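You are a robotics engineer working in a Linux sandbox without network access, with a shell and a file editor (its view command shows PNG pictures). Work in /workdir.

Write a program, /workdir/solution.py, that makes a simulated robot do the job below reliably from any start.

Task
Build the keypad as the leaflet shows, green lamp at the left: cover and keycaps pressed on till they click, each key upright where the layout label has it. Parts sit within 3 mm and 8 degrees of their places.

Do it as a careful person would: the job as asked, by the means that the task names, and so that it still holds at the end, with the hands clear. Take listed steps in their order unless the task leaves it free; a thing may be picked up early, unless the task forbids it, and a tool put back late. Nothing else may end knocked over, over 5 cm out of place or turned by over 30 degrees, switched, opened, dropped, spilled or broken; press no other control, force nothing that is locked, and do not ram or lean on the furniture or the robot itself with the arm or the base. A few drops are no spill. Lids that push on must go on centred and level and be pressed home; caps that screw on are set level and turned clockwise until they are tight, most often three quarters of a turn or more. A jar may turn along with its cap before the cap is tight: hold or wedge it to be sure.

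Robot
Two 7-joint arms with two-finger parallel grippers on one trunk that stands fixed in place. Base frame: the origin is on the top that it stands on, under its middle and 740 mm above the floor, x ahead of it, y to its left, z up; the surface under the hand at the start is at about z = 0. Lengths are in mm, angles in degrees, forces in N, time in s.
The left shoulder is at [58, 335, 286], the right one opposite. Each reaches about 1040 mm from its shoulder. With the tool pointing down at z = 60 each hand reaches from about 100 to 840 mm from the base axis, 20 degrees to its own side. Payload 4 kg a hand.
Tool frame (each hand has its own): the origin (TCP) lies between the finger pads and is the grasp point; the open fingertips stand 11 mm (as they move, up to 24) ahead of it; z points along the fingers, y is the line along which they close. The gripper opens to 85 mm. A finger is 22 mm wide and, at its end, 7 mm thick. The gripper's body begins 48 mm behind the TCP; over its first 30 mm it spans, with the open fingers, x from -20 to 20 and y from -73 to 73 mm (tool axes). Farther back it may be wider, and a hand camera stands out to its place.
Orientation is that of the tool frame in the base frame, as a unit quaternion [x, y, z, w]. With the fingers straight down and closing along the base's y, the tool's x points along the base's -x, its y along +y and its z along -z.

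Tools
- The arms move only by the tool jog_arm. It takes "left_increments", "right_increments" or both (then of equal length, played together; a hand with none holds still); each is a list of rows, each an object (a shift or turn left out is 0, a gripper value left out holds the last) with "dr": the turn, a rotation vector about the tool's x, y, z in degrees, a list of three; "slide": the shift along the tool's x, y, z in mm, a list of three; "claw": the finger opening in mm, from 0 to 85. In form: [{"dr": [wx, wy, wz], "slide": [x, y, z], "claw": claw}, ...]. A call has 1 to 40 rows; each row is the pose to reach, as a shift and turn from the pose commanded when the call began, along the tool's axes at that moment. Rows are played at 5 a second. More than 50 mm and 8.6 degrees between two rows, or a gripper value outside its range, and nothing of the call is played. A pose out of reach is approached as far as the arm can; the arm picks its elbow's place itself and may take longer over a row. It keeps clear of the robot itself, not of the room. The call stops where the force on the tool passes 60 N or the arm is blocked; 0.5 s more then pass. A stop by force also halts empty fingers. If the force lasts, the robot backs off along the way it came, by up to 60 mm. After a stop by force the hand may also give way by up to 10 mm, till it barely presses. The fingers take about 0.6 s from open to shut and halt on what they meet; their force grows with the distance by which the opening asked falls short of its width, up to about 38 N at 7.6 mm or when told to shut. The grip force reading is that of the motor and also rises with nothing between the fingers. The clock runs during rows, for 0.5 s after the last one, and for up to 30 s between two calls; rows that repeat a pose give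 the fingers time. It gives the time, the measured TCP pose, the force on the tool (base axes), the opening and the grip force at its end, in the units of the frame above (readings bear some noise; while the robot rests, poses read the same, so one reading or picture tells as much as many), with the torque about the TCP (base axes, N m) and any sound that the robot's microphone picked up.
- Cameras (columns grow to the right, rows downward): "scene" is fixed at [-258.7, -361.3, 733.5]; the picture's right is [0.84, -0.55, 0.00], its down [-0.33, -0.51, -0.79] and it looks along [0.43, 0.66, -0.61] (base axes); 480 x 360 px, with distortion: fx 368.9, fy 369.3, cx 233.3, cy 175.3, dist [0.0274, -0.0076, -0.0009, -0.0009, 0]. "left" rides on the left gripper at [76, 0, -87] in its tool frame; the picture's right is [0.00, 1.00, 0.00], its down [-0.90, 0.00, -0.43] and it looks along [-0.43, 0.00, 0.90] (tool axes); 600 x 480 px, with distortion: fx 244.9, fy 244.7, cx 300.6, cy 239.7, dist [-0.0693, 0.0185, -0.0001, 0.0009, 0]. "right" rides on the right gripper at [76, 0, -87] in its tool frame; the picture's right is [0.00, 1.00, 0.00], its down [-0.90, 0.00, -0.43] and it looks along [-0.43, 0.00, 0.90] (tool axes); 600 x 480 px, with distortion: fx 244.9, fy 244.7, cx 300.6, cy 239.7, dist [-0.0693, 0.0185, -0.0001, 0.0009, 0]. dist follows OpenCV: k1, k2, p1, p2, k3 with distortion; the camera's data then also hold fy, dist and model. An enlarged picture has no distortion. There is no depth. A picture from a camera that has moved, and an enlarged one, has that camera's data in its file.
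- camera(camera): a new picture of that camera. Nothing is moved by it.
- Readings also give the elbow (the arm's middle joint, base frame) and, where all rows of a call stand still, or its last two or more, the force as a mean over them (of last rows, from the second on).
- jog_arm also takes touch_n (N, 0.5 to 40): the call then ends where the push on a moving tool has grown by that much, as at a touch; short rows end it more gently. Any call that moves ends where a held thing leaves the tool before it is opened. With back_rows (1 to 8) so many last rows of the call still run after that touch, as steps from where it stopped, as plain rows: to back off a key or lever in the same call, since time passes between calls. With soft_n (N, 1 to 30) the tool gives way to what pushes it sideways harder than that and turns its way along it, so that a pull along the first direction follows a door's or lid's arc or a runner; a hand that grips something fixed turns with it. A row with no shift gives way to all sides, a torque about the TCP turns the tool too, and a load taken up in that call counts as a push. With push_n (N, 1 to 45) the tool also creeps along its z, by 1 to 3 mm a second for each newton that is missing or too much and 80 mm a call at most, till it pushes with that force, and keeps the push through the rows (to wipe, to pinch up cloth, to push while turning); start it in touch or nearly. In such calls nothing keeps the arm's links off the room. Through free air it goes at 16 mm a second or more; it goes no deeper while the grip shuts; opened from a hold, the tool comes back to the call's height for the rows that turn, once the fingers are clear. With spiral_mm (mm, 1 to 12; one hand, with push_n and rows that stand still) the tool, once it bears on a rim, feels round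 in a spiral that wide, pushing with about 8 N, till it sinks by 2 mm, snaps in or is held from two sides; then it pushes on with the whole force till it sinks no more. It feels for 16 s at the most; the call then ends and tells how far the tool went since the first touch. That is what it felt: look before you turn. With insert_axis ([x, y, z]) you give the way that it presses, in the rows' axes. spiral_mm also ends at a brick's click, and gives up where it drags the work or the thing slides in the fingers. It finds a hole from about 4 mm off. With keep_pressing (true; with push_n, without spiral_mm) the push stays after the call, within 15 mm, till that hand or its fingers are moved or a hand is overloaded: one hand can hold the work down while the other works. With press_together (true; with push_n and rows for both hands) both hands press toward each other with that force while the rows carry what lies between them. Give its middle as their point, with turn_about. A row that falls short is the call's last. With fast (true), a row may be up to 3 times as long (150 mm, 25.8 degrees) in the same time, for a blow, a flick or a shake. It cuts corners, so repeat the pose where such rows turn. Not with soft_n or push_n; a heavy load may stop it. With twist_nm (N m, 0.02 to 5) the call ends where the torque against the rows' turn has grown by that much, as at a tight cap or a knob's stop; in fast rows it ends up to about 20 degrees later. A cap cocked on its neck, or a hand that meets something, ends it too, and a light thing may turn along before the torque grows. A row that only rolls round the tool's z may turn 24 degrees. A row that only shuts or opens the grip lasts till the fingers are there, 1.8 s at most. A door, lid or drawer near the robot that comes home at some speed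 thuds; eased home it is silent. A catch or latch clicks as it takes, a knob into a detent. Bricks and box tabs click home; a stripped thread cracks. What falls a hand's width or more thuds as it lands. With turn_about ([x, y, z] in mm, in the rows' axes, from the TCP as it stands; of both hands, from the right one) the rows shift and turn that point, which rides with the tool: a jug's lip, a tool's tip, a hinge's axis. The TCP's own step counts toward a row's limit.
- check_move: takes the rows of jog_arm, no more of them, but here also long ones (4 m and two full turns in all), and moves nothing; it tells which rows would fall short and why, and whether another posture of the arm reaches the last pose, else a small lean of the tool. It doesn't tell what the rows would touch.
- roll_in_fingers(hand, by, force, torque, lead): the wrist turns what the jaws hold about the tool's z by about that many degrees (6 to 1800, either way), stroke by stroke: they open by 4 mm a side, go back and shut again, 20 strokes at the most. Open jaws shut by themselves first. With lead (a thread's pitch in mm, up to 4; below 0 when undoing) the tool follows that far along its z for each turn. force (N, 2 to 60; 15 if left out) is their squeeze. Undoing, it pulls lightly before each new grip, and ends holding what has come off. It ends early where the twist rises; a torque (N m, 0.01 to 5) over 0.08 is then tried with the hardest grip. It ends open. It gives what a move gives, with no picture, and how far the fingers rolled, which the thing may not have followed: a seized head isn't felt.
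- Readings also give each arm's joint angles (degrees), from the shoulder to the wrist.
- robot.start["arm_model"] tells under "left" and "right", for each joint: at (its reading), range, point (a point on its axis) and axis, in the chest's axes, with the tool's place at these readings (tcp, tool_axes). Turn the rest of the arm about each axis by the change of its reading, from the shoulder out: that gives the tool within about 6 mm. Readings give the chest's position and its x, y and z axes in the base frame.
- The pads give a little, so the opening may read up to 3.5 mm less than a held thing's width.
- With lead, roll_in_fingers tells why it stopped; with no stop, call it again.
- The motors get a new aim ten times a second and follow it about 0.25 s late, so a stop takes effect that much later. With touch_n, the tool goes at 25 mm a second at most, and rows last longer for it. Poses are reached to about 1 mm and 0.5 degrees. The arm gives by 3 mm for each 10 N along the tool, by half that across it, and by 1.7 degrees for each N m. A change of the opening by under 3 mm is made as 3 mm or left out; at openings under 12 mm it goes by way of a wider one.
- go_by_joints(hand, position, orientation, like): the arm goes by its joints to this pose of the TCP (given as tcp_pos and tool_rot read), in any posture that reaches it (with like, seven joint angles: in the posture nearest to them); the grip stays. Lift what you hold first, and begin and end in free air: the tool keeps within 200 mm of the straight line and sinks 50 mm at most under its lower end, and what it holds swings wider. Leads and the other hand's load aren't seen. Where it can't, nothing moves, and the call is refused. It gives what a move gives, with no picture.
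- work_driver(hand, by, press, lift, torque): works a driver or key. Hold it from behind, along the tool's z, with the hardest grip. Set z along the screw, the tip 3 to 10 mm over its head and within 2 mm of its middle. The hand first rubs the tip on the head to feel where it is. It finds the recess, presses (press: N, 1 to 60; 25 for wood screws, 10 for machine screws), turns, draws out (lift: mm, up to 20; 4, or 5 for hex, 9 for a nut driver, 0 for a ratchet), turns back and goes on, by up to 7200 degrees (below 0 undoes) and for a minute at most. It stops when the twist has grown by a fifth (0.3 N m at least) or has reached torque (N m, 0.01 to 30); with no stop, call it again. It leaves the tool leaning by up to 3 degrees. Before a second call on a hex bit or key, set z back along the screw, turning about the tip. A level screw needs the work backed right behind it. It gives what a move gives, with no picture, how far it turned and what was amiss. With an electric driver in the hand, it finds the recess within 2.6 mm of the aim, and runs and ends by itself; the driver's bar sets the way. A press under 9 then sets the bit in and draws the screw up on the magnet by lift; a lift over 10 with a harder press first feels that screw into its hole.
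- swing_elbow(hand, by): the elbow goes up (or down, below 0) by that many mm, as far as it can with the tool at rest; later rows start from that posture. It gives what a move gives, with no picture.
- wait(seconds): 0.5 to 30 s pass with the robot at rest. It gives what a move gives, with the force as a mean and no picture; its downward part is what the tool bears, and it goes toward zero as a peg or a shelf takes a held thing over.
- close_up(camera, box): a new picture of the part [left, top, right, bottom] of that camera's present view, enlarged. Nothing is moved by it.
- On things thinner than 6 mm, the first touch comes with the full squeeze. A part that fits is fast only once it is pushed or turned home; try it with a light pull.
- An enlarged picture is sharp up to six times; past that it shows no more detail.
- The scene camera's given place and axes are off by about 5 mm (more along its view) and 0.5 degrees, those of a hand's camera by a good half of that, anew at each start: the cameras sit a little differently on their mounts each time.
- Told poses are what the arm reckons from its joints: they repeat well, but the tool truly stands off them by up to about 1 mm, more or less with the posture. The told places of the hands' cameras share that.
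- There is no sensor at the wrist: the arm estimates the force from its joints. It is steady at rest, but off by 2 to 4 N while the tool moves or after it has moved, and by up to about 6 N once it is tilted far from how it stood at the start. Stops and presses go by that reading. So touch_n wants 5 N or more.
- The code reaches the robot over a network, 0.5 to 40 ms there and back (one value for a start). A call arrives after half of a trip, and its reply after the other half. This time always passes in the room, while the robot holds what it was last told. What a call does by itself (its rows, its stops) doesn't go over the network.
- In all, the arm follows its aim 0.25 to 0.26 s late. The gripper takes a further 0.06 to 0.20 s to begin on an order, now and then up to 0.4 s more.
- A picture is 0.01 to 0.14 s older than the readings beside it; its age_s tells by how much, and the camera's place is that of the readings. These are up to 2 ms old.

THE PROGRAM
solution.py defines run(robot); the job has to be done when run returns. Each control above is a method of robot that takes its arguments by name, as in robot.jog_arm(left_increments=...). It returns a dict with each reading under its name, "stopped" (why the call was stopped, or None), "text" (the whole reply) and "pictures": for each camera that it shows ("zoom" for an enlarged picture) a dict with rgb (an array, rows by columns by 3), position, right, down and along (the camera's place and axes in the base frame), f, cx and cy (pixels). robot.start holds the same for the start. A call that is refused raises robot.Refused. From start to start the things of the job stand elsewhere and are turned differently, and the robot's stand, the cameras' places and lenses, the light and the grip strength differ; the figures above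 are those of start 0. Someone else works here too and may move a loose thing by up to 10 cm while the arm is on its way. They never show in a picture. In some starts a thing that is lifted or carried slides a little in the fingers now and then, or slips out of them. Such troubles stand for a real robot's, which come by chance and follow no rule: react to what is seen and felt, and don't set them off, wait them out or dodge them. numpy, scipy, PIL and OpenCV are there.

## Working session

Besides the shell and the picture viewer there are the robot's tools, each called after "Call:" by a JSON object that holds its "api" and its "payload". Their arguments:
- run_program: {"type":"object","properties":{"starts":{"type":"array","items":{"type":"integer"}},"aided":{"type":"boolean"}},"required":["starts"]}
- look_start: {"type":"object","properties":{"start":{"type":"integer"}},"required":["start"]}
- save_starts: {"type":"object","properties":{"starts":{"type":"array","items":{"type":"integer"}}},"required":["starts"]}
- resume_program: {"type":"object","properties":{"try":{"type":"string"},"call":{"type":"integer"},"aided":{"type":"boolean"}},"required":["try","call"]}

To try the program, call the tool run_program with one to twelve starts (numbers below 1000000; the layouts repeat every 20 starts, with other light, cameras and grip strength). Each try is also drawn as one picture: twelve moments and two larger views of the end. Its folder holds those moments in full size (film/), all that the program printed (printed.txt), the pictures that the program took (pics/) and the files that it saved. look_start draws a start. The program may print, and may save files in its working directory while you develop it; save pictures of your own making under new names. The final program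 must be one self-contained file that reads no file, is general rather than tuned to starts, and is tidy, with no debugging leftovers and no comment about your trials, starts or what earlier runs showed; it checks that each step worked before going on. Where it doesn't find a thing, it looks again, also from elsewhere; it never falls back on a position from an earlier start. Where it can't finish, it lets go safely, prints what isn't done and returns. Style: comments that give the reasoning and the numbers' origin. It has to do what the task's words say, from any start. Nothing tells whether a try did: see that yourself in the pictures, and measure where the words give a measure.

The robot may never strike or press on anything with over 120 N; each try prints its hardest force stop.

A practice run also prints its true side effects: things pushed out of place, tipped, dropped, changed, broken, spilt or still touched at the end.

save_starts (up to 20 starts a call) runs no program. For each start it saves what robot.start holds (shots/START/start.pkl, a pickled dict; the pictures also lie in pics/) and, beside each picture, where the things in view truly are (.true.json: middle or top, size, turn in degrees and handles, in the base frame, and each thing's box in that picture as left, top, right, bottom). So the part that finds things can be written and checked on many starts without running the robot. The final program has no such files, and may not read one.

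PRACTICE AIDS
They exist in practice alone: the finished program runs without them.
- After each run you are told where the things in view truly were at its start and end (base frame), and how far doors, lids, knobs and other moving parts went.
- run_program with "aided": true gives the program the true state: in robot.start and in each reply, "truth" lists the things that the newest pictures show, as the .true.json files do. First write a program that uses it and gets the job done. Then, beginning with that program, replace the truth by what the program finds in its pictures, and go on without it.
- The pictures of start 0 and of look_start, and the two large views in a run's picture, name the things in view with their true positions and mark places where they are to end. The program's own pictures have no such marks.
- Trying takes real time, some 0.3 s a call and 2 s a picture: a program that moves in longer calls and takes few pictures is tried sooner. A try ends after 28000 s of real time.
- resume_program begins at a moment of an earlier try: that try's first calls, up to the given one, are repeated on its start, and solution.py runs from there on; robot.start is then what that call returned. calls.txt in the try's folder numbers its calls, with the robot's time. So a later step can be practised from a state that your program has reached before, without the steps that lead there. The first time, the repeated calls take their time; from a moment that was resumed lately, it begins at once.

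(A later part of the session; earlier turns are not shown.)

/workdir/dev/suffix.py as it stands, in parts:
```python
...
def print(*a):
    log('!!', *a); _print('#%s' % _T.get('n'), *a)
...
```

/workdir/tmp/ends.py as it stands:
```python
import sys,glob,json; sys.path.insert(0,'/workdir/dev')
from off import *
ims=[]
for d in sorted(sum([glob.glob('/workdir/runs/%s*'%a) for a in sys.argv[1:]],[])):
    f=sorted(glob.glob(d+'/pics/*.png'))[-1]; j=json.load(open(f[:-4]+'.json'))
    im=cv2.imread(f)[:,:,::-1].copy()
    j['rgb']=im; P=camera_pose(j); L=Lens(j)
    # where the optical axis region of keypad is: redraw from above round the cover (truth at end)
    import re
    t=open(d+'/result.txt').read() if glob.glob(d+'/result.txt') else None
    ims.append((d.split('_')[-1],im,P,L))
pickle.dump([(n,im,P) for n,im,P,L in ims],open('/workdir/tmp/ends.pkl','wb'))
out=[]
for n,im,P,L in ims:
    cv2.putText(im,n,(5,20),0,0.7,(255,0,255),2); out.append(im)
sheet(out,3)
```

Call:
{"api": "run_program", "payload": {"starts": [204,205,207,210,212,213,214,215,216,217,218,219]}}

```text
start 204: the program ran to its end; ended at 702 s after 449 calls; force stops 0; side effects: none; picture: runs/082_start204/film.png
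truly, at the start (base frame, mm): keypad back plate middle [138.0, 585.0, 7.0], turned 153.0 degrees; keypad circuit sheet middle [442.0, 585.0, 28.0], turned -93.0 degrees; rubber dome sheet middle [350.0, 584.0, 31.0], turned -89.0 degrees; keypad cover middle [439.0, 361.0, 8.0], turned -83.0 degrees; keycap middle [200.0, -113.0, 12.0], turned -98.0 degrees; keycap middle [153.0, -108.0, 12.0], turned -93.0 degrees; keycap middle [250.0, -119.0, 12.0], turned -95.0 degrees; keycap middle [165.0, -5.0, 12.0], turned -101.0 degrees; keycap middle [298.0, -127.0, 12.0], turned -95.0 degrees; keycap middle [262.0, -21.0, 12.0], turned -92.0 degrees; keycap middle [255.0, -71.0, 12.0], turned -95.0 degrees; keycap middle [158.0, -54.0, 12.0], turned -98.0 degrees; keycap middle [220.0, 37.0, 12.0], turned -93.0 degrees; keycap middle [318.0, 24.0, 12.0], turned -95.0 degrees; keycap middle [209.0, -63.0, 12.0], turned -101.0 degrees; keycap middle [172.0, 43.0, 12.0], turned -97.0 degrees
truly, at the end (base frame, mm): keypad back plate middle [325.0, 282.0, 19.0], turned -90.0 degrees; keypad cover middle [325.0, 288.0, 28.0], turned -90.0 degrees; keycap middle [338.0, 382.0, 38.0], turned -90.0 degrees; keycap middle [338.0, 355.0, 38.0], turned -88.0 degrees; keycap middle [338.0, 328.0, 38.0], turned -91.0 degrees; keycap middle [338.0, 301.0, 38.0], turned -90.0 degrees; keycap middle [338.0, 274.0, 38.0], turned -91.0 degrees; keycap middle [338.0, 247.0, 38.0], turned -92.0 degrees; keycap middle [338.0, 220.0, 38.0], turned -90.0 degrees; keycap middle [338.0, 193.0, 38.0], turned -91.0 degrees; keycap middle [311.0, 382.0, 38.0], turned -90.0 degrees; keycap middle [311.0, 355.0, 38.0], turned -90.0 degrees; keycap middle [311.0, 328.0, 38.0], turned -91.0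 degrees; keycap middle [311.0, 301.0, 38.0], turned -89.0 degrees; keycap middle [311.0, 274.0, 38.0], turned -90.0 degrees; keycap middle [311.0, 247.0, 38.0], turned -91.0 degrees
The keypad is built.

start 205: the program ran to its end; ended at 754 s after 500 calls; force stops 0; side effects: none; picture: runs/082_start205/film.png
truly, at the start (base frame, mm): keypad back plate middle [139.0, 93.0, 7.0], turned -86.0 degrees; keypad circuit sheet middle [430.0, 279.0, 28.0], turned -89.0 degrees; rubber dome sheet middle [350.0, 284.0, 31.0], turned -89.0 degrees; keypad cover middle [429.0, -9.0, 8.0], turned -92.0 degrees; keycap middle [217.0, -379.0, 12.0], turned -102.0 degrees; keycap middle [170.0, -371.0, 12.0], turned -97.0 degrees; keycap middle [267.0, -388.0, 12.0], turned -99.0 degrees; keycap middle [190.0, -269.0, 12.0], turned -105.0 degrees; keycap middle [314.0, -400.0, 12.0], turned -99.0 degrees; keycap middle [286.0, -292.0, 12.0], turned -96.0 degrees; keycap middle [275.0, -341.0, 12.0], turned -99.0 degrees; keycap middle [180.0, -318.0, 12.0], turned -102.0 degrees; keycap middle [248.0, -230.0, 12.0], turned -97.0 degrees; keycap middle [345.0, -251.0, 12.0], turned -99.0 degrees; keycap middle [229.0, -330.0, 12.0], turned -105.0 degrees; keycap middle [201.0, -221.0, 12.0], turned -101.0 degrees
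truly, at the end (base frame, mm): keypad back plate middle [326.0, -18.0, 19.0], turned -90.0 degrees; keypad cover middle [326.0, -12.0, 28.0], turned -90.0 degrees; keycap middle [339.0, 83.0, 38.0], turned -89.0 degrees; keycap middle [339.0, 56.0, 38.0], turned -90.0 degrees; keycap middle [339.0, 29.0, 38.0], turned -91.0 degrees; keycap middle [339.0, 2.0, 38.0], turned -88.0 degrees; keycap middle [339.0, -25.0, 38.0], turned -91.0 degrees; keycap middle [339.0, -52.0, 38.0], turned -93.0 degrees; keycap middle [339.0, -79.0, 38.0], turned -90.0 degrees; keycap middle [339.0, -106.0, 38.0], turned -89.0 degrees; keycap middle [312.0, 83.0, 38.0], turned -90.0 degrees; keycap middle [312.0, 56.0, 38.0], turned -90.0 degrees; keycap middle [312.0, 29.0, 38.0], turned -93.0 degrees; keycap middle [312.0, 2.0, 38.0], turned -89.0 degrees; keycap middle [312.0, -25.0, 38.0], turned -90.0 degrees; keycap middle [312.0, -52.0, 38.0], turned -90.0 degrees
laying and pressing the cover: the cover is no longer where it was; trying again
The keypad is built.

start 207: the program ran to its end; ended at 791 s after 482 calls; force stops 0; side effects: none; picture: runs/082_start207/film.png
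truly, at the start (base frame, mm): keypad back plate middle [56.0, 166.0, 7.0], turned -164.0 degrees; keypad circuit sheet middle [382.0, 230.0, 28.0], turned -91.0 degrees; rubber dome sheet middle [300.0, 234.0, 31.0], turned -89.0 degrees; keypad cover middle [391.0, -66.0, 8.0], turned -90.0 degrees; keycap middle [221.0, -420.0, 12.0], turned -90.0 degrees; keycap middle [174.0, -422.0, 12.0], turned -84.0 degrees; keycap middle [272.0, -418.0, 12.0], turned -87.0 degrees; keycap middle [171.0, -318.0, 12.0], turned -92.0 degrees; keycap middle [321.0, -420.0, 12.0], turned -87.0 degrees; keycap middle [270.0, -320.0, 12.0], turned -84.0 degrees; keycap middle [270.0, -370.0, 12.0], turned -86.0 degrees; keycap middle [172.0, -368.0, 12.0], turned -90.0 degrees; keycap middle [220.0, -268.0, 12.0], turned -85.0 degrees; keycap middle [319.0, -267.0, 12.0], turned -86.0 degrees; keycap middle [223.0, -369.0, 12.0], turned -93.0 degrees; keycap middle [172.0, -270.0, 12.0], turned -89.0 degrees
truly, at the end (base frame, mm): keypad back plate middle [275.0, -68.0, 19.0], turned -90.0 degrees; keypad circuit sheet middle [275.0, -62.0, 20.0], turned -90.0 degrees; rubber dome sheet middle [275.0, -62.0, 24.0], turned -90.0 degrees; keypad cover middle [275.0, -62.0, 28.0], turned -90.0 degrees; keycap middle [288.0, 33.0, 38.0], turned -89.0 degrees; keycap middle [288.0, 6.0, 38.0], turned -91.0 degrees; keycap middle [288.0, -21.0, 38.0], turned -91.0 degrees; keycap middle [288.0, -48.0, 38.0], turned -91.0 degrees; keycap middle [288.0, -75.0, 38.0], turned -90.0 degrees; keycap middle [288.0, -102.0, 38.0], turned -90.0 degrees; keycap middle [288.0, -129.0, 38.0], turned -90.0 degrees; keycap middle [288.0, -156.0, 38.0], turned -91.0 degrees; keycap middle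 [261.0, 33.0, 38.0], turned -90.0 degrees; keycap middle [261.0, 6.0, 38.0], turned -91.0 degrees; keycap middle [261.0, -21.0, 38.0], turned -91.0 degrees; keycap middle [261.0, -48.0, 38.0], turned -91.0 degrees
The keypad is built.

start 210: the program ran to its end; ended at 707 s after 455 calls; force stops 0; side effects: none; picture: runs/082_start210/film.png
truly, at the start (base frame, mm): keypad back plate middle [92.0, 601.0, 7.0], turned 72.0 degrees; keypad circuit sheet middle [432.0, 631.0, 28.0], turned -89.0 degrees; rubber dome sheet middle [350.0, 634.0, 31.0], turned -89.0 degrees; keypad cover middle [426.0, 338.0, 8.0], turned -90.0 degrees; keycap middle [194.0, -21.0, 12.0], turned -105.0 degrees; keycap middle [148.0, -10.0, 12.0], turned -99.0 degrees; keycap middle [244.0, -32.0, 12.0], turned -102.0 degrees; keycap middle [172.0, 91.0, 12.0], turned -107.0 degrees; keycap middle [290.0, -46.0, 12.0], turned -102.0 degrees; keycap middle [267.0, 63.0, 12.0], turned -99.0 degrees; keycap middle [254.0, 15.0, 12.0], turned -101.0 degrees; keycap middle [160.0, 42.0, 12.0], turned -105.0 degrees; keycap middle [232.0, 127.0, 12.0], turned -100.0 degrees; keycap middle [328.0, 102.0, 12.0], turned -101.0 degrees; keycap middle [209.0, 28.0, 12.0], turned -108.0 degrees; keycap middle [185.0, 138.0, 12.0], turned -104.0 degrees
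truly, at the end (base frame, mm): keypad back plate middle [325.0, 332.0, 19.0], turned -90.0 degrees; keypad cover middle [325.0, 338.0, 28.0], turned -90.0 degrees; keycap middle [339.0, 432.0, 38.0], turned -90.0 degrees; keycap middle [339.0, 405.0, 38.0], turned -94.0 degrees; keycap middle [339.0, 378.0, 38.0], turned -91.0 degrees; keycap middle [338.0, 351.0, 38.0], turned -86.0 degrees; keycap middle [338.0, 324.0, 38.0], turned -90.0 degrees; keycap middle [338.0, 297.0, 38.0], turned -90.0 degrees; keycap middle [338.0, 270.0, 38.0], turned -88.0 degrees; keycap middle [338.0, 243.0, 38.0], turned -91.0 degrees; keycap middle [312.0, 433.0, 38.0], turned -91.0 degrees; keycap middle [312.0, 406.0, 38.0], turned -91.0 degrees; keycap middle [312.0, 379.0, 38.0], turned -90.0 degrees; keycap middle [311.0, 352.0, 38.0], turned -90.0 degrees; keycap middle [311.0, 325.0, 38.0], turned -91.0 degrees; keycap middle [311.0, 298.0, 38.0], turned -90.0 degrees
The keypad is built.

start 212: the program ran to its end; ended at 685 s after 449 calls; force stops 0; side effects: none; picture: runs/082_start212/film.png
truly, at the start (base frame, mm): keypad back plate middle [144.0, 544.0, 7.0], turned 153.0 degrees; keypad circuit sheet middle [432.0, 580.0, 28.0], turned -91.0 degrees; rubber dome sheet middle [350.0, 584.0, 31.0], turned -89.0 degrees; keypad cover middle [432.0, 371.0, 8.0], turned -87.0 degrees; keycap middle [216.0, -109.0, 12.0], turned -93.0 degrees; keycap middle [169.0, -109.0, 12.0], turned -87.0 degrees; keycap middle [267.0, -110.0, 12.0], turned -89.0 degrees; keycap middle [171.0, -6.0, 12.0], turned -95.0 degrees; keycap middle [316.0, -113.0, 12.0], turned -89.0 degrees; keycap middle [269.0, -12.0, 12.0], turned -86.0 degrees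; keycap middle [267.0, -62.0, 12.0], turned -89.0 degrees; keycap middle [169.0, -55.0, 12.0], turned -93.0 degrees; keycap middle [221.0, 42.0, 12.0], turned -87.0 degrees; keycap middle [321.0, 39.0, 12.0], turned -89.0 degrees; keycap middle [220.0, -59.0, 12.0], turned -95.0 degrees; keycap middle [173.0, 43.0, 12.0], turned -92.0 degrees
truly, at the end (base frame, mm): keypad back plate middle [326.0, 282.0, 19.0], turned -90.0 degrees; keypad cover middle [326.0, 288.0, 28.0], turned -90.0 degrees; keycap middle [340.0, 382.0, 38.0], turned -90.0 degrees; keycap middle [339.0, 355.0, 38.0], turned -90.0 degrees; keycap middle [339.0, 328.0, 38.0], turned -90.0 degrees; keycap middle [339.0, 301.0, 38.0], turned -89.0 degrees; keycap middle [339.0, 274.0, 38.0], turned -92.0 degrees; keycap middle [339.0, 247.0, 38.0], turned -89.0 degrees; keycap middle [339.0, 220.0, 38.0], turned -90.0 degrees; keycap middle [339.0, 193.0, 38.0], turned -90.0 degrees; keycap middle [313.0, 382.0, 38.0], turned -94.0 degrees; keycap middle [312.0, 355.0, 38.0], turned -90.0 degrees; keycap middle [312.0, 328.0, 38.0], turned -91.0 degrees; keycap middle [312.0, 301.0, 38.0], turned -91.0 degrees; keycap middle [312.0, 274.0, 38.0], turned -91.0 degrees; keycap middle [312.0, 247.0, 38.0], turned -90.0 degrees
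key 3 of the near row: the keycap is not seen where it was; trying again
The keypad is built.

start 213: the program ran to its end; ended at 880 s after 579 calls; force stops 0; side effects: none; picture: runs/082_start213/film.png
truly, at the start (base frame, mm): keypad back plate middle [107.0, 62.0, 7.0], turned 92.0 degrees; keypad circuit sheet middle [432.0, 380.0, 28.0], turned -91.0 degrees; rubber dome sheet middle [350.0, 384.0, 31.0], turned -89.0 degrees; keypad cover middle [435.0, 73.0, 8.0], turned -93.0 degrees; keycap middle [270.0, -299.0, 12.0], turned -101.0 degrees; keycap middle [223.0, -293.0, 12.0], turned -95.0 degrees; keycap middle [320.0, -307.0, 12.0], turned -97.0 degrees; keycap middle [239.0, -190.0, 12.0], turned -103.0 degrees; keycap middle [368.0, -317.0, 12.0], turned -97.0 degrees; keycap middle [336.0, -210.0, 12.0], turned -94.0 degrees; keycap middle [327.0, -259.0, 12.0], turned -97.0 degrees; keycap middle [231.0, -239.0, 12.0], turned -101.0 degrees; keycap middle [296.0, -150.0, 12.0], turned -96.0 degrees; keycap middle [394.0, -167.0, 12.0], turned -97.0 degrees; keycap middle [281.0, -250.0, 12.0], turned -104.0 degrees; keycap middle [249.0, -142.0, 12.0], turned -100.0 degrees
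truly, at the end (base frame, mm): keypad back plate middle [326.0, 82.0, 19.0], turned -90.0 degrees; keypad circuit sheet middle [325.0, 88.0, 20.0], turned -90.0 degrees; rubber dome sheet middle [326.0, 88.0, 24.0], turned -90.0 degrees; keypad cover middle [326.0, 88.0, 28.0], turned -90.0 degrees; keycap middle [339.0, 183.0, 38.0], turned -91.0 degrees; keycap middle [339.0, 156.0, 38.0], turned -88.0 degrees; keycap middle [339.0, 129.0, 38.0], turned -88.0 degrees; keycap middle [339.0, 102.0, 38.0], turned -90.0 degrees; keycap middle [339.0, 75.0, 38.0], turned -90.0 degrees; keycap middle [339.0, 48.0, 38.0], turned -90.0 degrees; keycap middle [339.0, 21.0, 38.0], turned -90.0 degrees; keycap middle [339.0, -6.0, 38.0], turned -90.0 degrees; keycap middle [312.0, 183.0, 38.0], turned -90.0 degrees; keycap middle [312.0, 156.0, 38.0], turned -89.0 degrees; keycap middle [312.0, 129.0, 38.0], turned -90.0 degrees; keycap middle [312.0, 102.0, 38.0], turned -88.0 degrees
The keypad is built.

start 214: the program ran to its end; ended at 718 s after 450 calls; force stops 0; side effects: none; picture: runs/082_start214/film.png
truly, at the start (base frame, mm): keypad back plate middle [116.0, 573.0, 7.0], turned -133.0 degrees; keypad circuit sheet middle [382.0, 530.0, 28.0], turned -91.0 degrees; rubber dome sheet middle [300.0, 534.0, 31.0], turned -89.0 degrees; keypad cover middle [386.0, 321.0, 8.0], turned -109.0 degrees; keycap middle [152.0, -121.0, 12.0], turned -93.0 degrees; keycap middle [105.0, -120.0, 12.0], turned -88.0 degrees; keycap middle [203.0, -122.0, 12.0], turned -90.0 degrees; keycap middle [108.0, -17.0, 12.0], turned -96.0 degrees; keycap middle [252.0, -126.0, 12.0], turned -90.0 degrees; keycap middle [206.0, -24.0, 12.0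], turned -87.0 degrees; keycap middle [204.0, -74.0, 12.0], turned -89.0 degrees; keycap middle [106.0, -66.0, 12.0], turned -93.0 degrees; keycap middle [159.0, 31.0, 12.0], turned -88.0 degrees; keycap middle [258.0, 26.0, 12.0], turned -90.0 degrees; keycap middle [157.0, -70.0, 12.0], turned -96.0 degrees; keycap middle [256.0, -25.0, 12.0], turned -99.0 degrees
truly, at the end (base frame, mm): keypad back plate middle [276.0, 232.0, 19.0], turned -90.0 degrees; keypad cover middle [276.0, 238.0, 28.0], turned -90.0 degrees; keycap middle [289.0, 332.0, 38.0], turned -90.0 degrees; keycap middle [289.0, 305.0, 38.0], turned -90.0 degrees; keycap middle [289.0, 278.0, 38.0], turned -89.0 degrees; keycap middle [289.0, 251.0, 38.0], turned -90.0 degrees; keycap middle [289.0, 224.0, 38.0], turned -89.0 degrees; keycap middle [289.0, 197.0, 38.0], turned -89.0 degrees; keycap middle [289.0, 170.0, 38.0], turned -91.0 degrees; keycap middle [289.0, 143.0, 38.0], turned -91.0 degrees; keycap middle [262.0, 332.0, 38.0], turned -90.0 degrees; keycap middle [262.0, 305.0, 38.0], turned -90.0 degrees; keycap middle [262.0, 278.0, 38.0], turned -90.0 degrees; keycap middle [262.0, 251.0, 38.0], turned -89.0 degrees; keycap middle [262.0, 224.0, 38.0], turned -90.0 degrees; keycap middle [262.0, 197.0, 38.0], turned -91.0 degrees
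The keypad is built.

start 215: the program ran to its end; ended at 658 s after 436 calls; force stops 0; side effects: none; picture: runs/082_start215/film.png
truly, at the start (base frame, mm): keypad back plate middle [89.0, 547.0, 7.0], turned 20.0 degrees; keypad circuit sheet middle [432.0, 580.0, 28.0], turned -91.0 degrees; rubber dome sheet middle [350.0, 584.0, 31.0], turned -89.0 degrees; keypad cover middle [432.0, 374.0, 8.0], turned -72.0 degrees; keycap middle [233.0, -87.0, 12.0], turned -101.0 degrees; keycap middle [187.0, -81.0, 12.0], turned -95.0 degrees; keycap middle [284.0, -95.0, 12.0], turned -97.0 degrees; keycap middle [203.0, 22.0, 12.0], turned -103.0 degrees; keycap middle [331.0, -105.0, 12.0], turned -97.0 degrees; keycap middle [300.0, 2.0, 12.0], turned -94.0 degrees; keycap middle [290.0, -47.0, 12.0], turned -97.0 degrees; keycap middle [194.0, -27.0, 12.0], turned -101.0 degrees; keycap middle [260.0, 62.0, 12.0], turned -96.0 degrees; keycap middle [358.0, 45.0, 12.0], turned -97.0 degrees; keycap middle [244.0, -38.0, 12.0], turned -104.0 degrees; keycap middle [213.0, 70.0, 12.0], turned -100.0 degrees
truly, at the end (base frame, mm): keypad back plate middle [325.0, 282.0, 19.0], turned -90.0 degrees; keypad cover middle [325.0, 288.0, 28.0], turned -90.0 degrees; keycap middle [338.0, 382.0, 38.0], turned -90.0 degrees; keycap middle [338.0, 355.0, 38.0], turned -89.0 degrees; keycap middle [338.0, 328.0, 38.0], turned -90.0 degrees; keycap middle [338.0, 301.0, 38.0], turned -90.0 degrees; keycap middle [338.0, 274.0, 38.0], turned -89.0 degrees; keycap middle [338.0, 247.0, 38.0], turned -91.0 degrees; keycap middle [338.0, 220.0, 38.0], turned -91.0 degrees; keycap middle [338.0, 193.0, 38.0], turned -88.0 degrees; keycap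 middle [311.0, 383.0, 38.0], turned -88.0 degrees; keycap middle [311.0, 356.0, 38.0], turned -90.0 degrees; keycap middle [311.0, 329.0, 38.0], turned -89.0 degrees; keycap middle [311.0, 302.0, 38.0], turned -87.0 degrees; keycap middle [311.0, 275.0, 38.0], turned -90.0 degrees; keycap middle [311.0, 248.0, 38.0], turned -90.0 degrees
The keypad is built.

start 216: the program ran to its end; ended at 770 s after 496 calls; force stops 0; side effects: none; picture: runs/082_start216/film.png
truly, at the start (base frame, mm): keypad back plate middle [111.0, 77.0, 7.0], turned 84.0 degrees; keypad circuit sheet middle [432.0, 80.0, 28.0], turned -91.0 degrees; rubber dome sheet middle [350.0, 84.0, 31.0], turned -89.0 degrees; keypad cover middle [439.0, -219.0, 8.0], turned -87.0 degrees; keycap middle [219.0, -571.0, 12.0], turned -103.0 degrees; keycap middle [172.0, -562.0, 12.0], turned -97.0 degrees; keycap middle [269.0, -581.0, 12.0], turned -100.0 degrees; keycap middle [192.0, -461.0, 12.0], turned -105.0 degrees; keycap middle [315.0, -593.0, 12.0], turned -100.0 degrees; keycap middle [288.0, -485.0, 12.0], turned -97.0 degrees; keycap middle [277.0, -533.0, 12.0], turned -99.0 degrees; keycap middle [182.0, -509.0, 12.0], turned -103.0 degrees; keycap middle [251.0, -423.0, 12.0], turned -98.0 degrees; keycap middle [348.0, -444.0, 12.0], turned -99.0 degrees; keycap middle [231.0, -522.0, 12.0], turned -106.0 degrees; keycap middle [204.0, -413.0, 12.0], turned -102.0 degrees
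truly, at the end (base frame, mm): keypad back plate middle [325.0, -219.0, 19.0], turned -90.0 degrees; keypad circuit sheet middle [324.0, -213.0, 20.0], turned -90.0 degrees; rubber dome sheet middle [325.0, -212.0, 24.0], turned -90.0 degrees; keypad cover middle [325.0, -213.0, 28.0], turned -90.0 degrees; keycap middle [339.0, -118.0, 38.0], turned -91.0 degrees; keycap middle [339.0, -145.0, 38.0], turned -91.0 degrees; keycap middle [339.0, -172.0, 38.0], turned -90.0 degrees; keycap middle [338.0, -199.0, 38.0], turned -88.0 degrees; keycap middle [338.0, -226.0, 38.0], turned -92.0 degrees; keycap middle [338.0, -253.0, 38.0], turned -88.0 degrees; keycap middle [338.0, -280.0, 38.0], turned -90.0 degrees; keycap middle [338.0, -307.0, 38.0], turned -94.0 degrees; keycap middle [312.0, -118.0, 38.0], turned -91.0 degrees; keycap middle [312.0, -145.0, 38.0], turned -91.0 degrees; keycap middle [312.0, -172.0, 38.0], turned -88.0 degrees; keycap middle [311.0, -199.0, 38.0], turned -92.0 degrees
The keypad is built.

start 217: the program ran to its end; ended at 706 s after 466 calls; force stops 0; side effects: none; picture: runs/082_start217/film.png
truly, at the start (base frame, mm): keypad back plate middle [123.0, 646.0, 7.0], turned -101.0 degrees; keypad circuit sheet middle [432.0, 680.0, 28.0], turned -91.0 degrees; rubber dome sheet middle [350.0, 684.0, 31.0], turned -89.0 degrees; keypad cover middle [441.0, 368.0, 8.0], turned -89.0 degrees; keycap middle [323.0, -5.0, 12.0], turned -71.0 degrees; keycap middle [279.0, -22.0, 12.0], turned -65.0 degrees; keycap middle [371.0, 14.0, 12.0], turned -67.0 degrees; keycap middle [242.0, 74.0, 12.0], turned -73.0 degrees; keycap middle [417.0, 29.0, 12.0], turned -67.0 degrees; keycap middle [336.0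, 106.0, 12.0], turned -64.0 degrees; keycap middle [352.0, 59.0, 12.0], turned -67.0 degrees; keycap middle [259.0, 28.0, 12.0], turned -71.0 degrees; keycap middle [271.0, 138.0, 12.0], turned -65.0 degrees; keycap middle [364.0, 172.0, 12.0], turned -67.0 degrees; keycap middle [308.0, 44.0, 12.0], turned -73.0 degrees; keycap middle [226.0, 121.0, 12.0], turned -70.0 degrees
truly, at the end (base frame, mm): keypad back plate middle [325.0, 382.0, 19.0], turned -90.0 degrees; keypad cover middle [325.0, 388.0, 28.0], turned -90.0 degrees; keycap middle [339.0, 482.0, 38.0], turned -91.0 degrees; keycap middle [339.0, 455.0, 38.0], turned -91.0 degrees; keycap middle [339.0, 428.0, 38.0], turned -90.0 degrees; keycap middle [339.0, 401.0, 38.0], turned -90.0 degrees; keycap middle [339.0, 374.0, 38.0], turned -93.0 degrees; keycap middle [339.0, 347.0, 38.0], turned -90.0 degrees; keycap middle [339.0, 320.0, 38.0], turned -90.0 degrees; keycap middle [339.0, 293.0, 38.0], turned -86.0 degrees; keycap middle [312.0, 482.0, 38.0], turned -88.0 degrees; keycap middle [312.0, 455.0, 38.0], turned -90.0 degrees; keycap middle [312.0, 428.0, 38.0], turned -92.0 degrees; keycap middle [312.0, 401.0, 38.0], turned -87.0 degrees; keycap middle [312.0, 374.0, 38.0], turned -89.0 degrees; keycap middle [312.0, 347.0, 38.0], turned -91.0 degrees
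laying and pressing the cover: the cover is no longer where it was; trying again
The keypad is built.

start 218: the program ran to its end; ended at 717 s after 474 calls; force stops 0; side effects: none; picture: runs/082_start218/film.png
truly, at the start (base frame, mm): keypad back plate middle [70.0, 626.0, 7.0], turned -116.0 degrees; keypad circuit sheet middle [432.0, 680.0, 28.0], turned -91.0 degrees; rubber dome sheet middle [350.0, 684.0, 31.0], turned -89.0 degrees; keypad cover middle [431.0, 390.0, 8.0], turned -88.0 degrees; keycap middle [198.0, 20.0, 12.0], turned -111.0 degrees; keycap middle [153.0, 34.0, 12.0], turned -105.0 degrees; keycap middle [246.0, 4.0, 12.0], turned -107.0 degrees; keycap middle [186.0, 132.0, 12.0], turned -113.0 degrees; keycap middle [291.0, -14.0, 12.0], turned -107.0 degrees; keycap middle [278.0, 96.0, 12.0], turned -104.0 degrees; keycap middle [261.0, 50.0, 12.0], turned -107.0 degrees; keycap middle [169.0, 86.0, 12.0], turned -110.0 degrees; keycap middle [249.0, 163.0, 12.0], turned -105.0 degrees; keycap middle [342.0, 129.0, 12.0], turned -107.0 degrees; keycap middle [217.0, 67.0, 12.0], turned -113.0 degrees; keycap middle [204.0, 178.0, 12.0], turned -109.0 degrees
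truly, at the end (base frame, mm): keypad back plate middle [325.0, 382.0, 19.0], turned -90.0 degrees; keypad cover middle [325.0, 388.0, 28.0], turned -90.0 degrees; keycap middle [338.0, 482.0, 38.0], turned -91.0 degrees; keycap middle [338.0, 455.0, 38.0], turned -90.0 degrees; keycap middle [338.0, 428.0, 38.0], turned -91.0 degrees; keycap middle [338.0, 401.0, 38.0], turned -90.0 degrees; keycap middle [338.0, 374.0, 38.0], turned -90.0 degrees; keycap middle [338.0, 347.0, 38.0], turned -92.0 degrees; keycap middle [338.0, 320.0, 38.0], turned -90.0 degrees; keycap middle [338.0, 293.0, 38.0], turned -90.0 degrees; keycap middle [311.0, 482.0, 38.0], turned -90.0 degrees; keycap middle [311.0, 455.0, 38.0], turned -90.0 degrees; keycap middle [311.0, 428.0, 38.0], turned -91.0 degrees; keycap middle [311.0, 401.0, 38.0], turned -94.0 degrees; keycap middle [311.0, 374.0, 38.0], turned -91.0 degrees; keycap middle [311.0, 347.0, 38.0], turned -90.0 degrees
The keypad is built.

start 219: the program ran to its end; ended at 712 s after 460 calls; force stops 0; side effects: none; picture: runs/082_start219/film.png
truly, at the start (base frame, mm): keypad back plate middle [236.0, 504.0, 7.0], turned -55.0 degrees; keypad circuit sheet middle [432.0, 530.0, 28.0], turned -91.0 degrees; rubber dome sheet middle [350.0, 534.0, 31.0], turned -89.0 degrees; keypad cover middle [442.0, 264.0, 8.0], turned 96.0 degrees; keycap middle [244.0, -158.0, 12.0], turned -93.0 degrees; keycap middle [197.0, -157.0, 12.0], turned -88.0 degrees; keycap middle [295.0, -159.0, 12.0], turned -90.0 degrees; keycap middle [200.0, -53.0, 12.0], turned -96.0 degrees; keycap middle [344.0, -163.0, 12.0], turned -90.0 degrees; keycap middle [299.0, -61.0, 12.0], turned -87.0 degrees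; keycap middle [296.0, -111.0, 12.0], turned -90.0 degrees; keycap middle [198.0, -103.0, 12.0], turned -93.0 degrees; keycap middle [251.0, -6.0, 12.0], turned -88.0 degrees; keycap middle [350.0, -11.0, 12.0], turned -90.0 degrees; keycap middle [249.0, -107.0, 12.0], turned -96.0 degrees; keycap middle [203.0, -4.0, 12.0], turned -92.0 degrees
truly, at the end (base frame, mm): keypad back plate middle [326.0, 232.0, 19.0], turned -90.0 degrees; keypad cover middle [326.0, 238.0, 28.0], turned -90.0 degrees; keycap middle [339.0, 332.0, 38.0], turned -90.0 degrees; keycap middle [339.0, 305.0, 38.0], turned -90.0 degrees; keycap middle [339.0, 278.0, 38.0], turned -92.0 degrees; keycap middle [339.0, 251.0, 38.0], turned -90.0 degrees; keycap middle [339.0, 224.0, 38.0], turned -90.0 degrees; keycap middle [339.0, 197.0, 38.0], turned -90.0 degrees; keycap middle [339.0, 170.0, 38.0], turned -90.0 degrees; keycap middle [339.0, 143.0, 38.0], turned -90.0 degrees; keycap middle [312.0, 332.0, 38.0], turned -91.0 degrees; keycap middle [312.0, 305.0, 38.0], turned -90.0 degrees; keycap middle [312.0, 278.0, 38.0], turned -89.0 degrees; keycap middle [312.0, 251.0, 38.0], turned -89.0 degrees; keycap middle [312.0, 224.0, 38.0], turned -91.0 degrees; keycap middle [312.0, 197.0, 38.0], turned -90.0 degrees
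key 3 of the far row: the keycap is not seen where it was; trying again
The keypad is built.
```

```bash
cd /workdir && python3 tmp/ends.py 082 && python3 -c "
from PIL import Image
print(Image.open('tmp/v.png').size)"; for d in runs/082_*; do echo $d $(ls $d/pics/*.png | wc -l) $(ls $d/pics/*.png | tail -1); done
```

```text
(1800, 1916)
runs/082_start204 88 runs/082_start204/pics/496_zoom.png
runs/082_start205 96 runs/082_start205/pics/548_zoom.png
runs/082_start207 95 runs/082_start207/pics/528_zoom.png
runs/082_start210 89 runs/082_start210/pics/499_zoom.png
runs/082_start212 89 runs/082_start212/pics/495_zoom.png
runs/082_start213 97 runs/082_start213/pics/631_zoom.png
runs/082_start214 87 runs/082_start214/pics/494_zoom.png
runs/082_start215 87 runs/082_start215/pics/482_zoom.png
runs/082_start216 93 runs/082_start216/pics/543_zoom.png
runs/082_start217 93 runs/082_start217/pics/514_zoom.png
runs/082_start218 88 runs/082_start218/pics/520_zoom.png
runs/082_start219 88 runs/082_start219/pics/506_zoom.png
```

View /workdir/tmp/v.png

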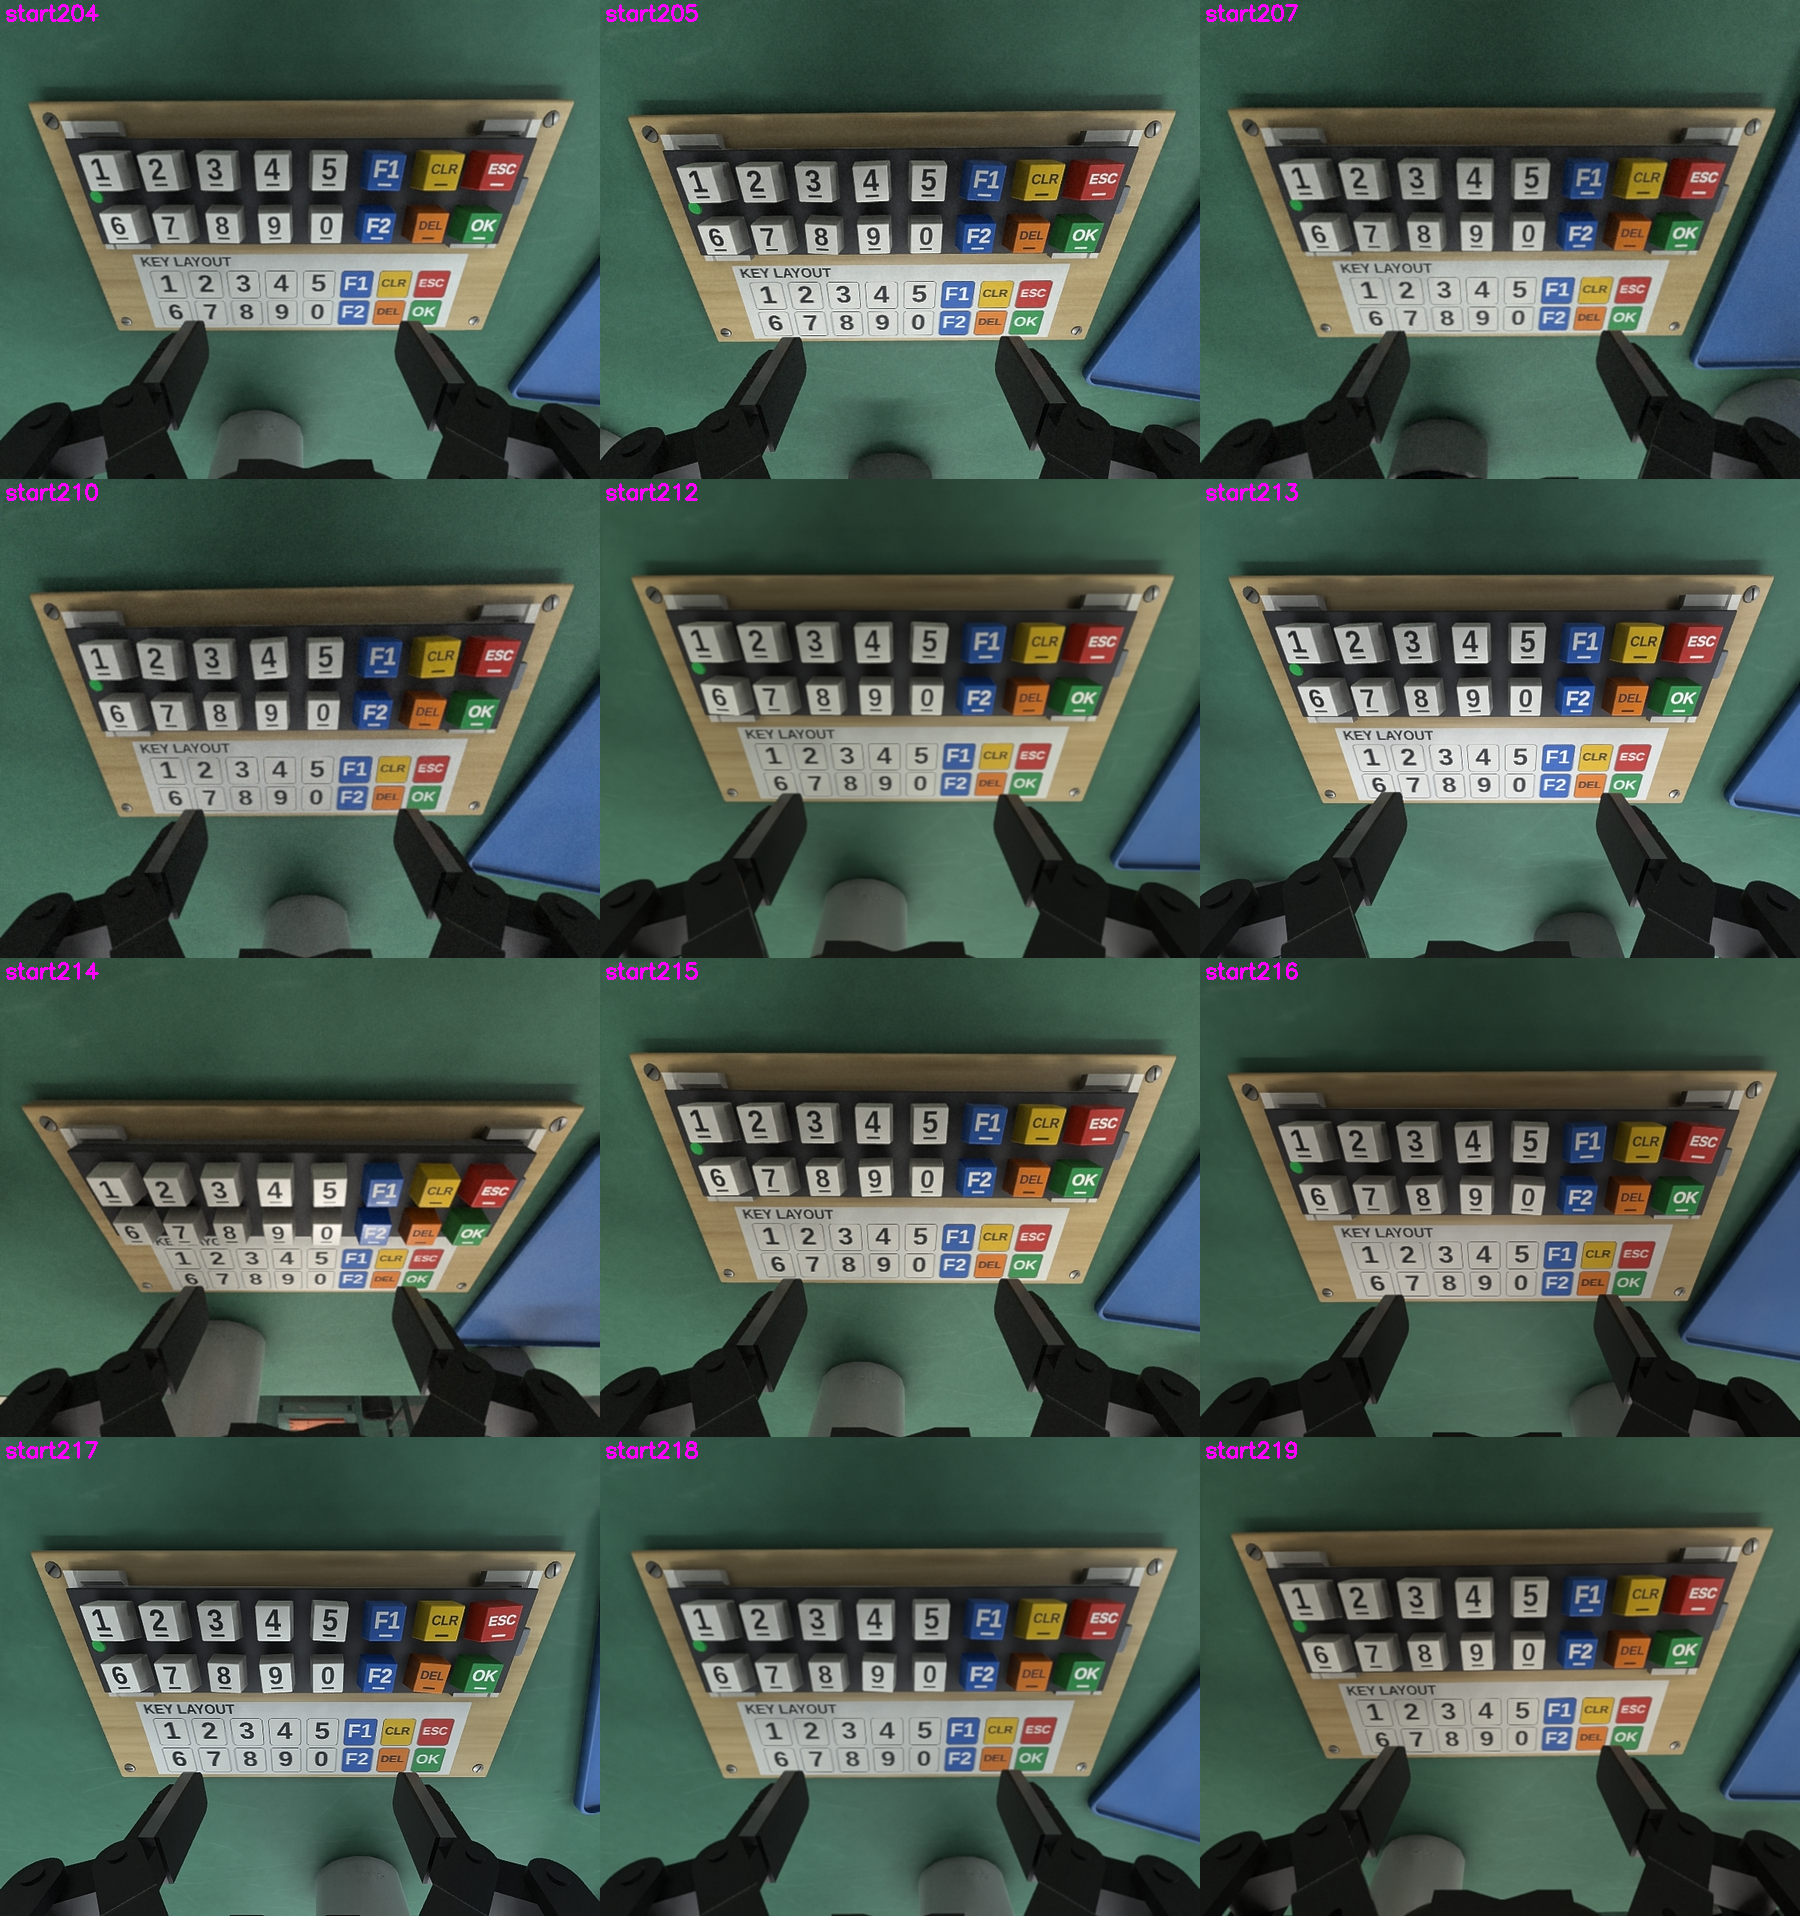

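```bash
cd /workdir && sed -n 1,12p runs/082_start213/calls.txt | cut -c1-160; echo ...; for d in runs/082_* runs/081_*; do echo $d $(wc -l < $d/calls.txt); done | tr '\n' ';'; echo; grep -n "def " src/40_job.py | head -80; ls runs/082_start213/pics/*.png | xargs -n1 basename | tr '\n' ' '; echo; ls runs/082_start214/pics/*.png | xargs -n1 basename | tr '\n' ' '
```

```text
1 0.1 s camera
2 0.1 s camera
3 1.5 s swing_elbow
4 5.0 s jog_arm
5 5.8 s swing_elbow
6 9.1 s jog_arm
7 12.2 s jog_arm
8 15.2 s jog_arm
9 15.2 s camera
10 19.4 s jog_arm
11 19.4 s close_up
12 22.7 s jog_arm
...
runs/082_start204 449;runs/082_start205 500;runs/082_start207 482;runs/082_start210 455;runs/082_start212 449;runs/082_start213 579;runs/082_start214 450;runs/082_start215 436;runs/082_start216 496;runs/082_start217 466;runs/082_start218 474;runs/082_start219 460;runs/081_start165 491;runs/081_start167 474;runs/081_start174 456;runs/081_start176 493;runs/081_start180 463;runs/081_start181 457;runs/081_start182 449;runs/081_start183 450;runs/081_start186 441;runs/081_start188 569;runs/081_start189 459;runs/081_start191 451;
30:def tool_on(turn, pitch, along, corner, opening):
41:def grips_on(part):
58:def kinship(grip, other):
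64:def fingertip_on(turn, pitch):
70:def balls_round(part, grip):
83:    def __init__(self, robot):
101:    def take(self, hand):
109:    def look(self, points, distance, unlike=(), zoom=True):
119:    def overview(self, x, y):
126:    def find_jig(self):
137:    def calibrate(self):
141:        def view_of(points, distance, lean):
177:    def leads(self, part):
194:    def is_no_decoy(self, pose):
202:    def levels(self, part):
208:    def recognise(self, view, part, lead):
210:        def candidates():
225:    def find(self, part):
243:    def plan(self, part, grips, *poses):
263:    def seize(self, part, grip, pose):
284:    def check_grip(self, part):
290:    def let_go(self, part):
294:    def recover(self):
310:    def persist(self, what, step):
322:    def fingertip_over(self, top, turns=(0, 90, 180, 270), pitches=(0, -10, 10, -20, 20, -30, 30)):
337:    def press(self, aim, due, drag):
353:    def press_home(self, top, due):
367:    def offset(self, part):
373:    def lay(self, part):
394:    def carry(self, part, pose, higher=0.0):
406:    def set_down(self, part, grip):
436:    def coax(self, sheet, off):
463:    def close_cover(self):
472:    def follow_cover(self):
482:    def find_tray(self):
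496:    def floor_round(self, spot):
506:    def find_key(self, slot):
530:    def note_keys(self, view, spot):
548:    def read_key(self, view, slot, guess, radius, swing, known=True):
558:    def bring_key(self, slot):
592:    def feel_for_stem(self, low):
608:    def on_stem(self, slot):
613:    def seen_on_stem(self, view, slot):
619:    def missing(self, slots):
628:    def mount(self, slot):
650:    def steps(self):
660:    def verdict(self):
670:def run(robot):
000_left.png 000_right.png 000_scene.png 001_left.png 002_right.png 011_left.png 014_zoom.png 019_zoom.png 026_zoom.png 030_zoom.png 035_zoom.png 038_zoom.png 042_zoom.png 044_zoom.png 053_zoom.png 059_zoom.png 067_zoom.png 073_zoom.png 079_zoom.png 083_zoom.png 089_zoom.png 099_zoom.png 101_zoom.png 112_zoom.png 115_zoom.png 118_zoom.png 125_zoom.png 127_zoom.png 139_zoom.png 141_zoom.png 145_zoom.png 150_zoom.png 152_zoom.png 162_zoom.png 165_right.png 167_zoom.png 170_zoom.png 176_zoom.png 178_zoom.png 187_zoom.png 240_zoom.png 246_zoom.png 252_zoom.png 254_zoom.png 265_zoom.png 274_zoom.png 276_right.png 279_zoom.png 283_zoom.png 288_zoom.png 296_zoom.png 304_zoom.png 310_zoom.png 319_zoom.png 326_zoom.png 332_zoom.png 340_zoom.png 350_zoom.png 356_zoom.png 364_zoom.png 376_zoom.png 381_zoom.png 390_zoom.png 398_zoom.png 403_zoom.png 411_zoom.png 418_zoom.png 423_zoom.png 432_zoom.png 439_zoom.png 444_zoom.png 452_zoom.png 461_zoom.png 466_zoom.png 474_zoom.png 483_zoom.png 488_zoom.png 496_zoom.png 506_zoom.png 511_zoom.png 516_zoom.png 525_zoom.png 531_zoom.png 536_zoom.png 545_zoom.png 551_zoom.png 559_zoom.png 568_zoom.png 573_zoom.png 579_zoom.png 587_zoom.png 593_zoom.png 601_zoom.png 608_zoom.png 613_zoom.png 622_zoom.png 631_zoom.png 
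000_left.png 000_right.png 000_scene.png 001_left.png 002_right.png 013_left.png 015_zoom.png 019_zoom.png 022_zoom.png 028_zoom.png 032_zoom.png 034_zoom.png 037_zoom.png 041_zoom.png 047_zoom.png 054_zoom.png 057_zoom.png 069_zoom.png 071_zoom.png 075_zoom.png 081_zoom.png 083_zoom.png 093_zoom.png 096_zoom.png 099_zoom.png 105_zoom.png 107_zoom.png 118_zoom.png 120_zoom.png 124_zoom.png 129_zoom.png 132_zoom.png 144_zoom.png 161_zoom.png 163_left.png 165_zoom.png 168_zoom.png 173_zoom.png 180_zoom.png 187_zoom.png 192_zoom.png 198_zoom.png 205_zoom.png 211_zoom.png 220_zoom.png 226_zoom.png 232_zoom.png 240_zoom.png 247_zoom.png 252_zoom.png 260_zoom.png 267_zoom.png 272_zoom.png 281_zoom.png 288_zoom.png 294_zoom.png 301_zoom.png 309_zoom.png 312_zoom.png 316_zoom.png 321_zoom.png 329_zoom.png 336_zoom.png 341_zoom.png 346_zoom.png 354_zoom.png 359_zoom.png 367_zoom.png 375_zoom.png 380_zoom.png 388_zoom.png 395_zoom.png 400_zoom.png 406_zoom.png 412_zoom.png 418_zoom.png 426_zoom.png 433_zoom.png 438_zoom.png 447_zoom.png 453_zoom.png 458_zoom.png 467_zoom.png 473_zoom.png 478_zoom.png 486_zoom.png 494_zoom.png 
```

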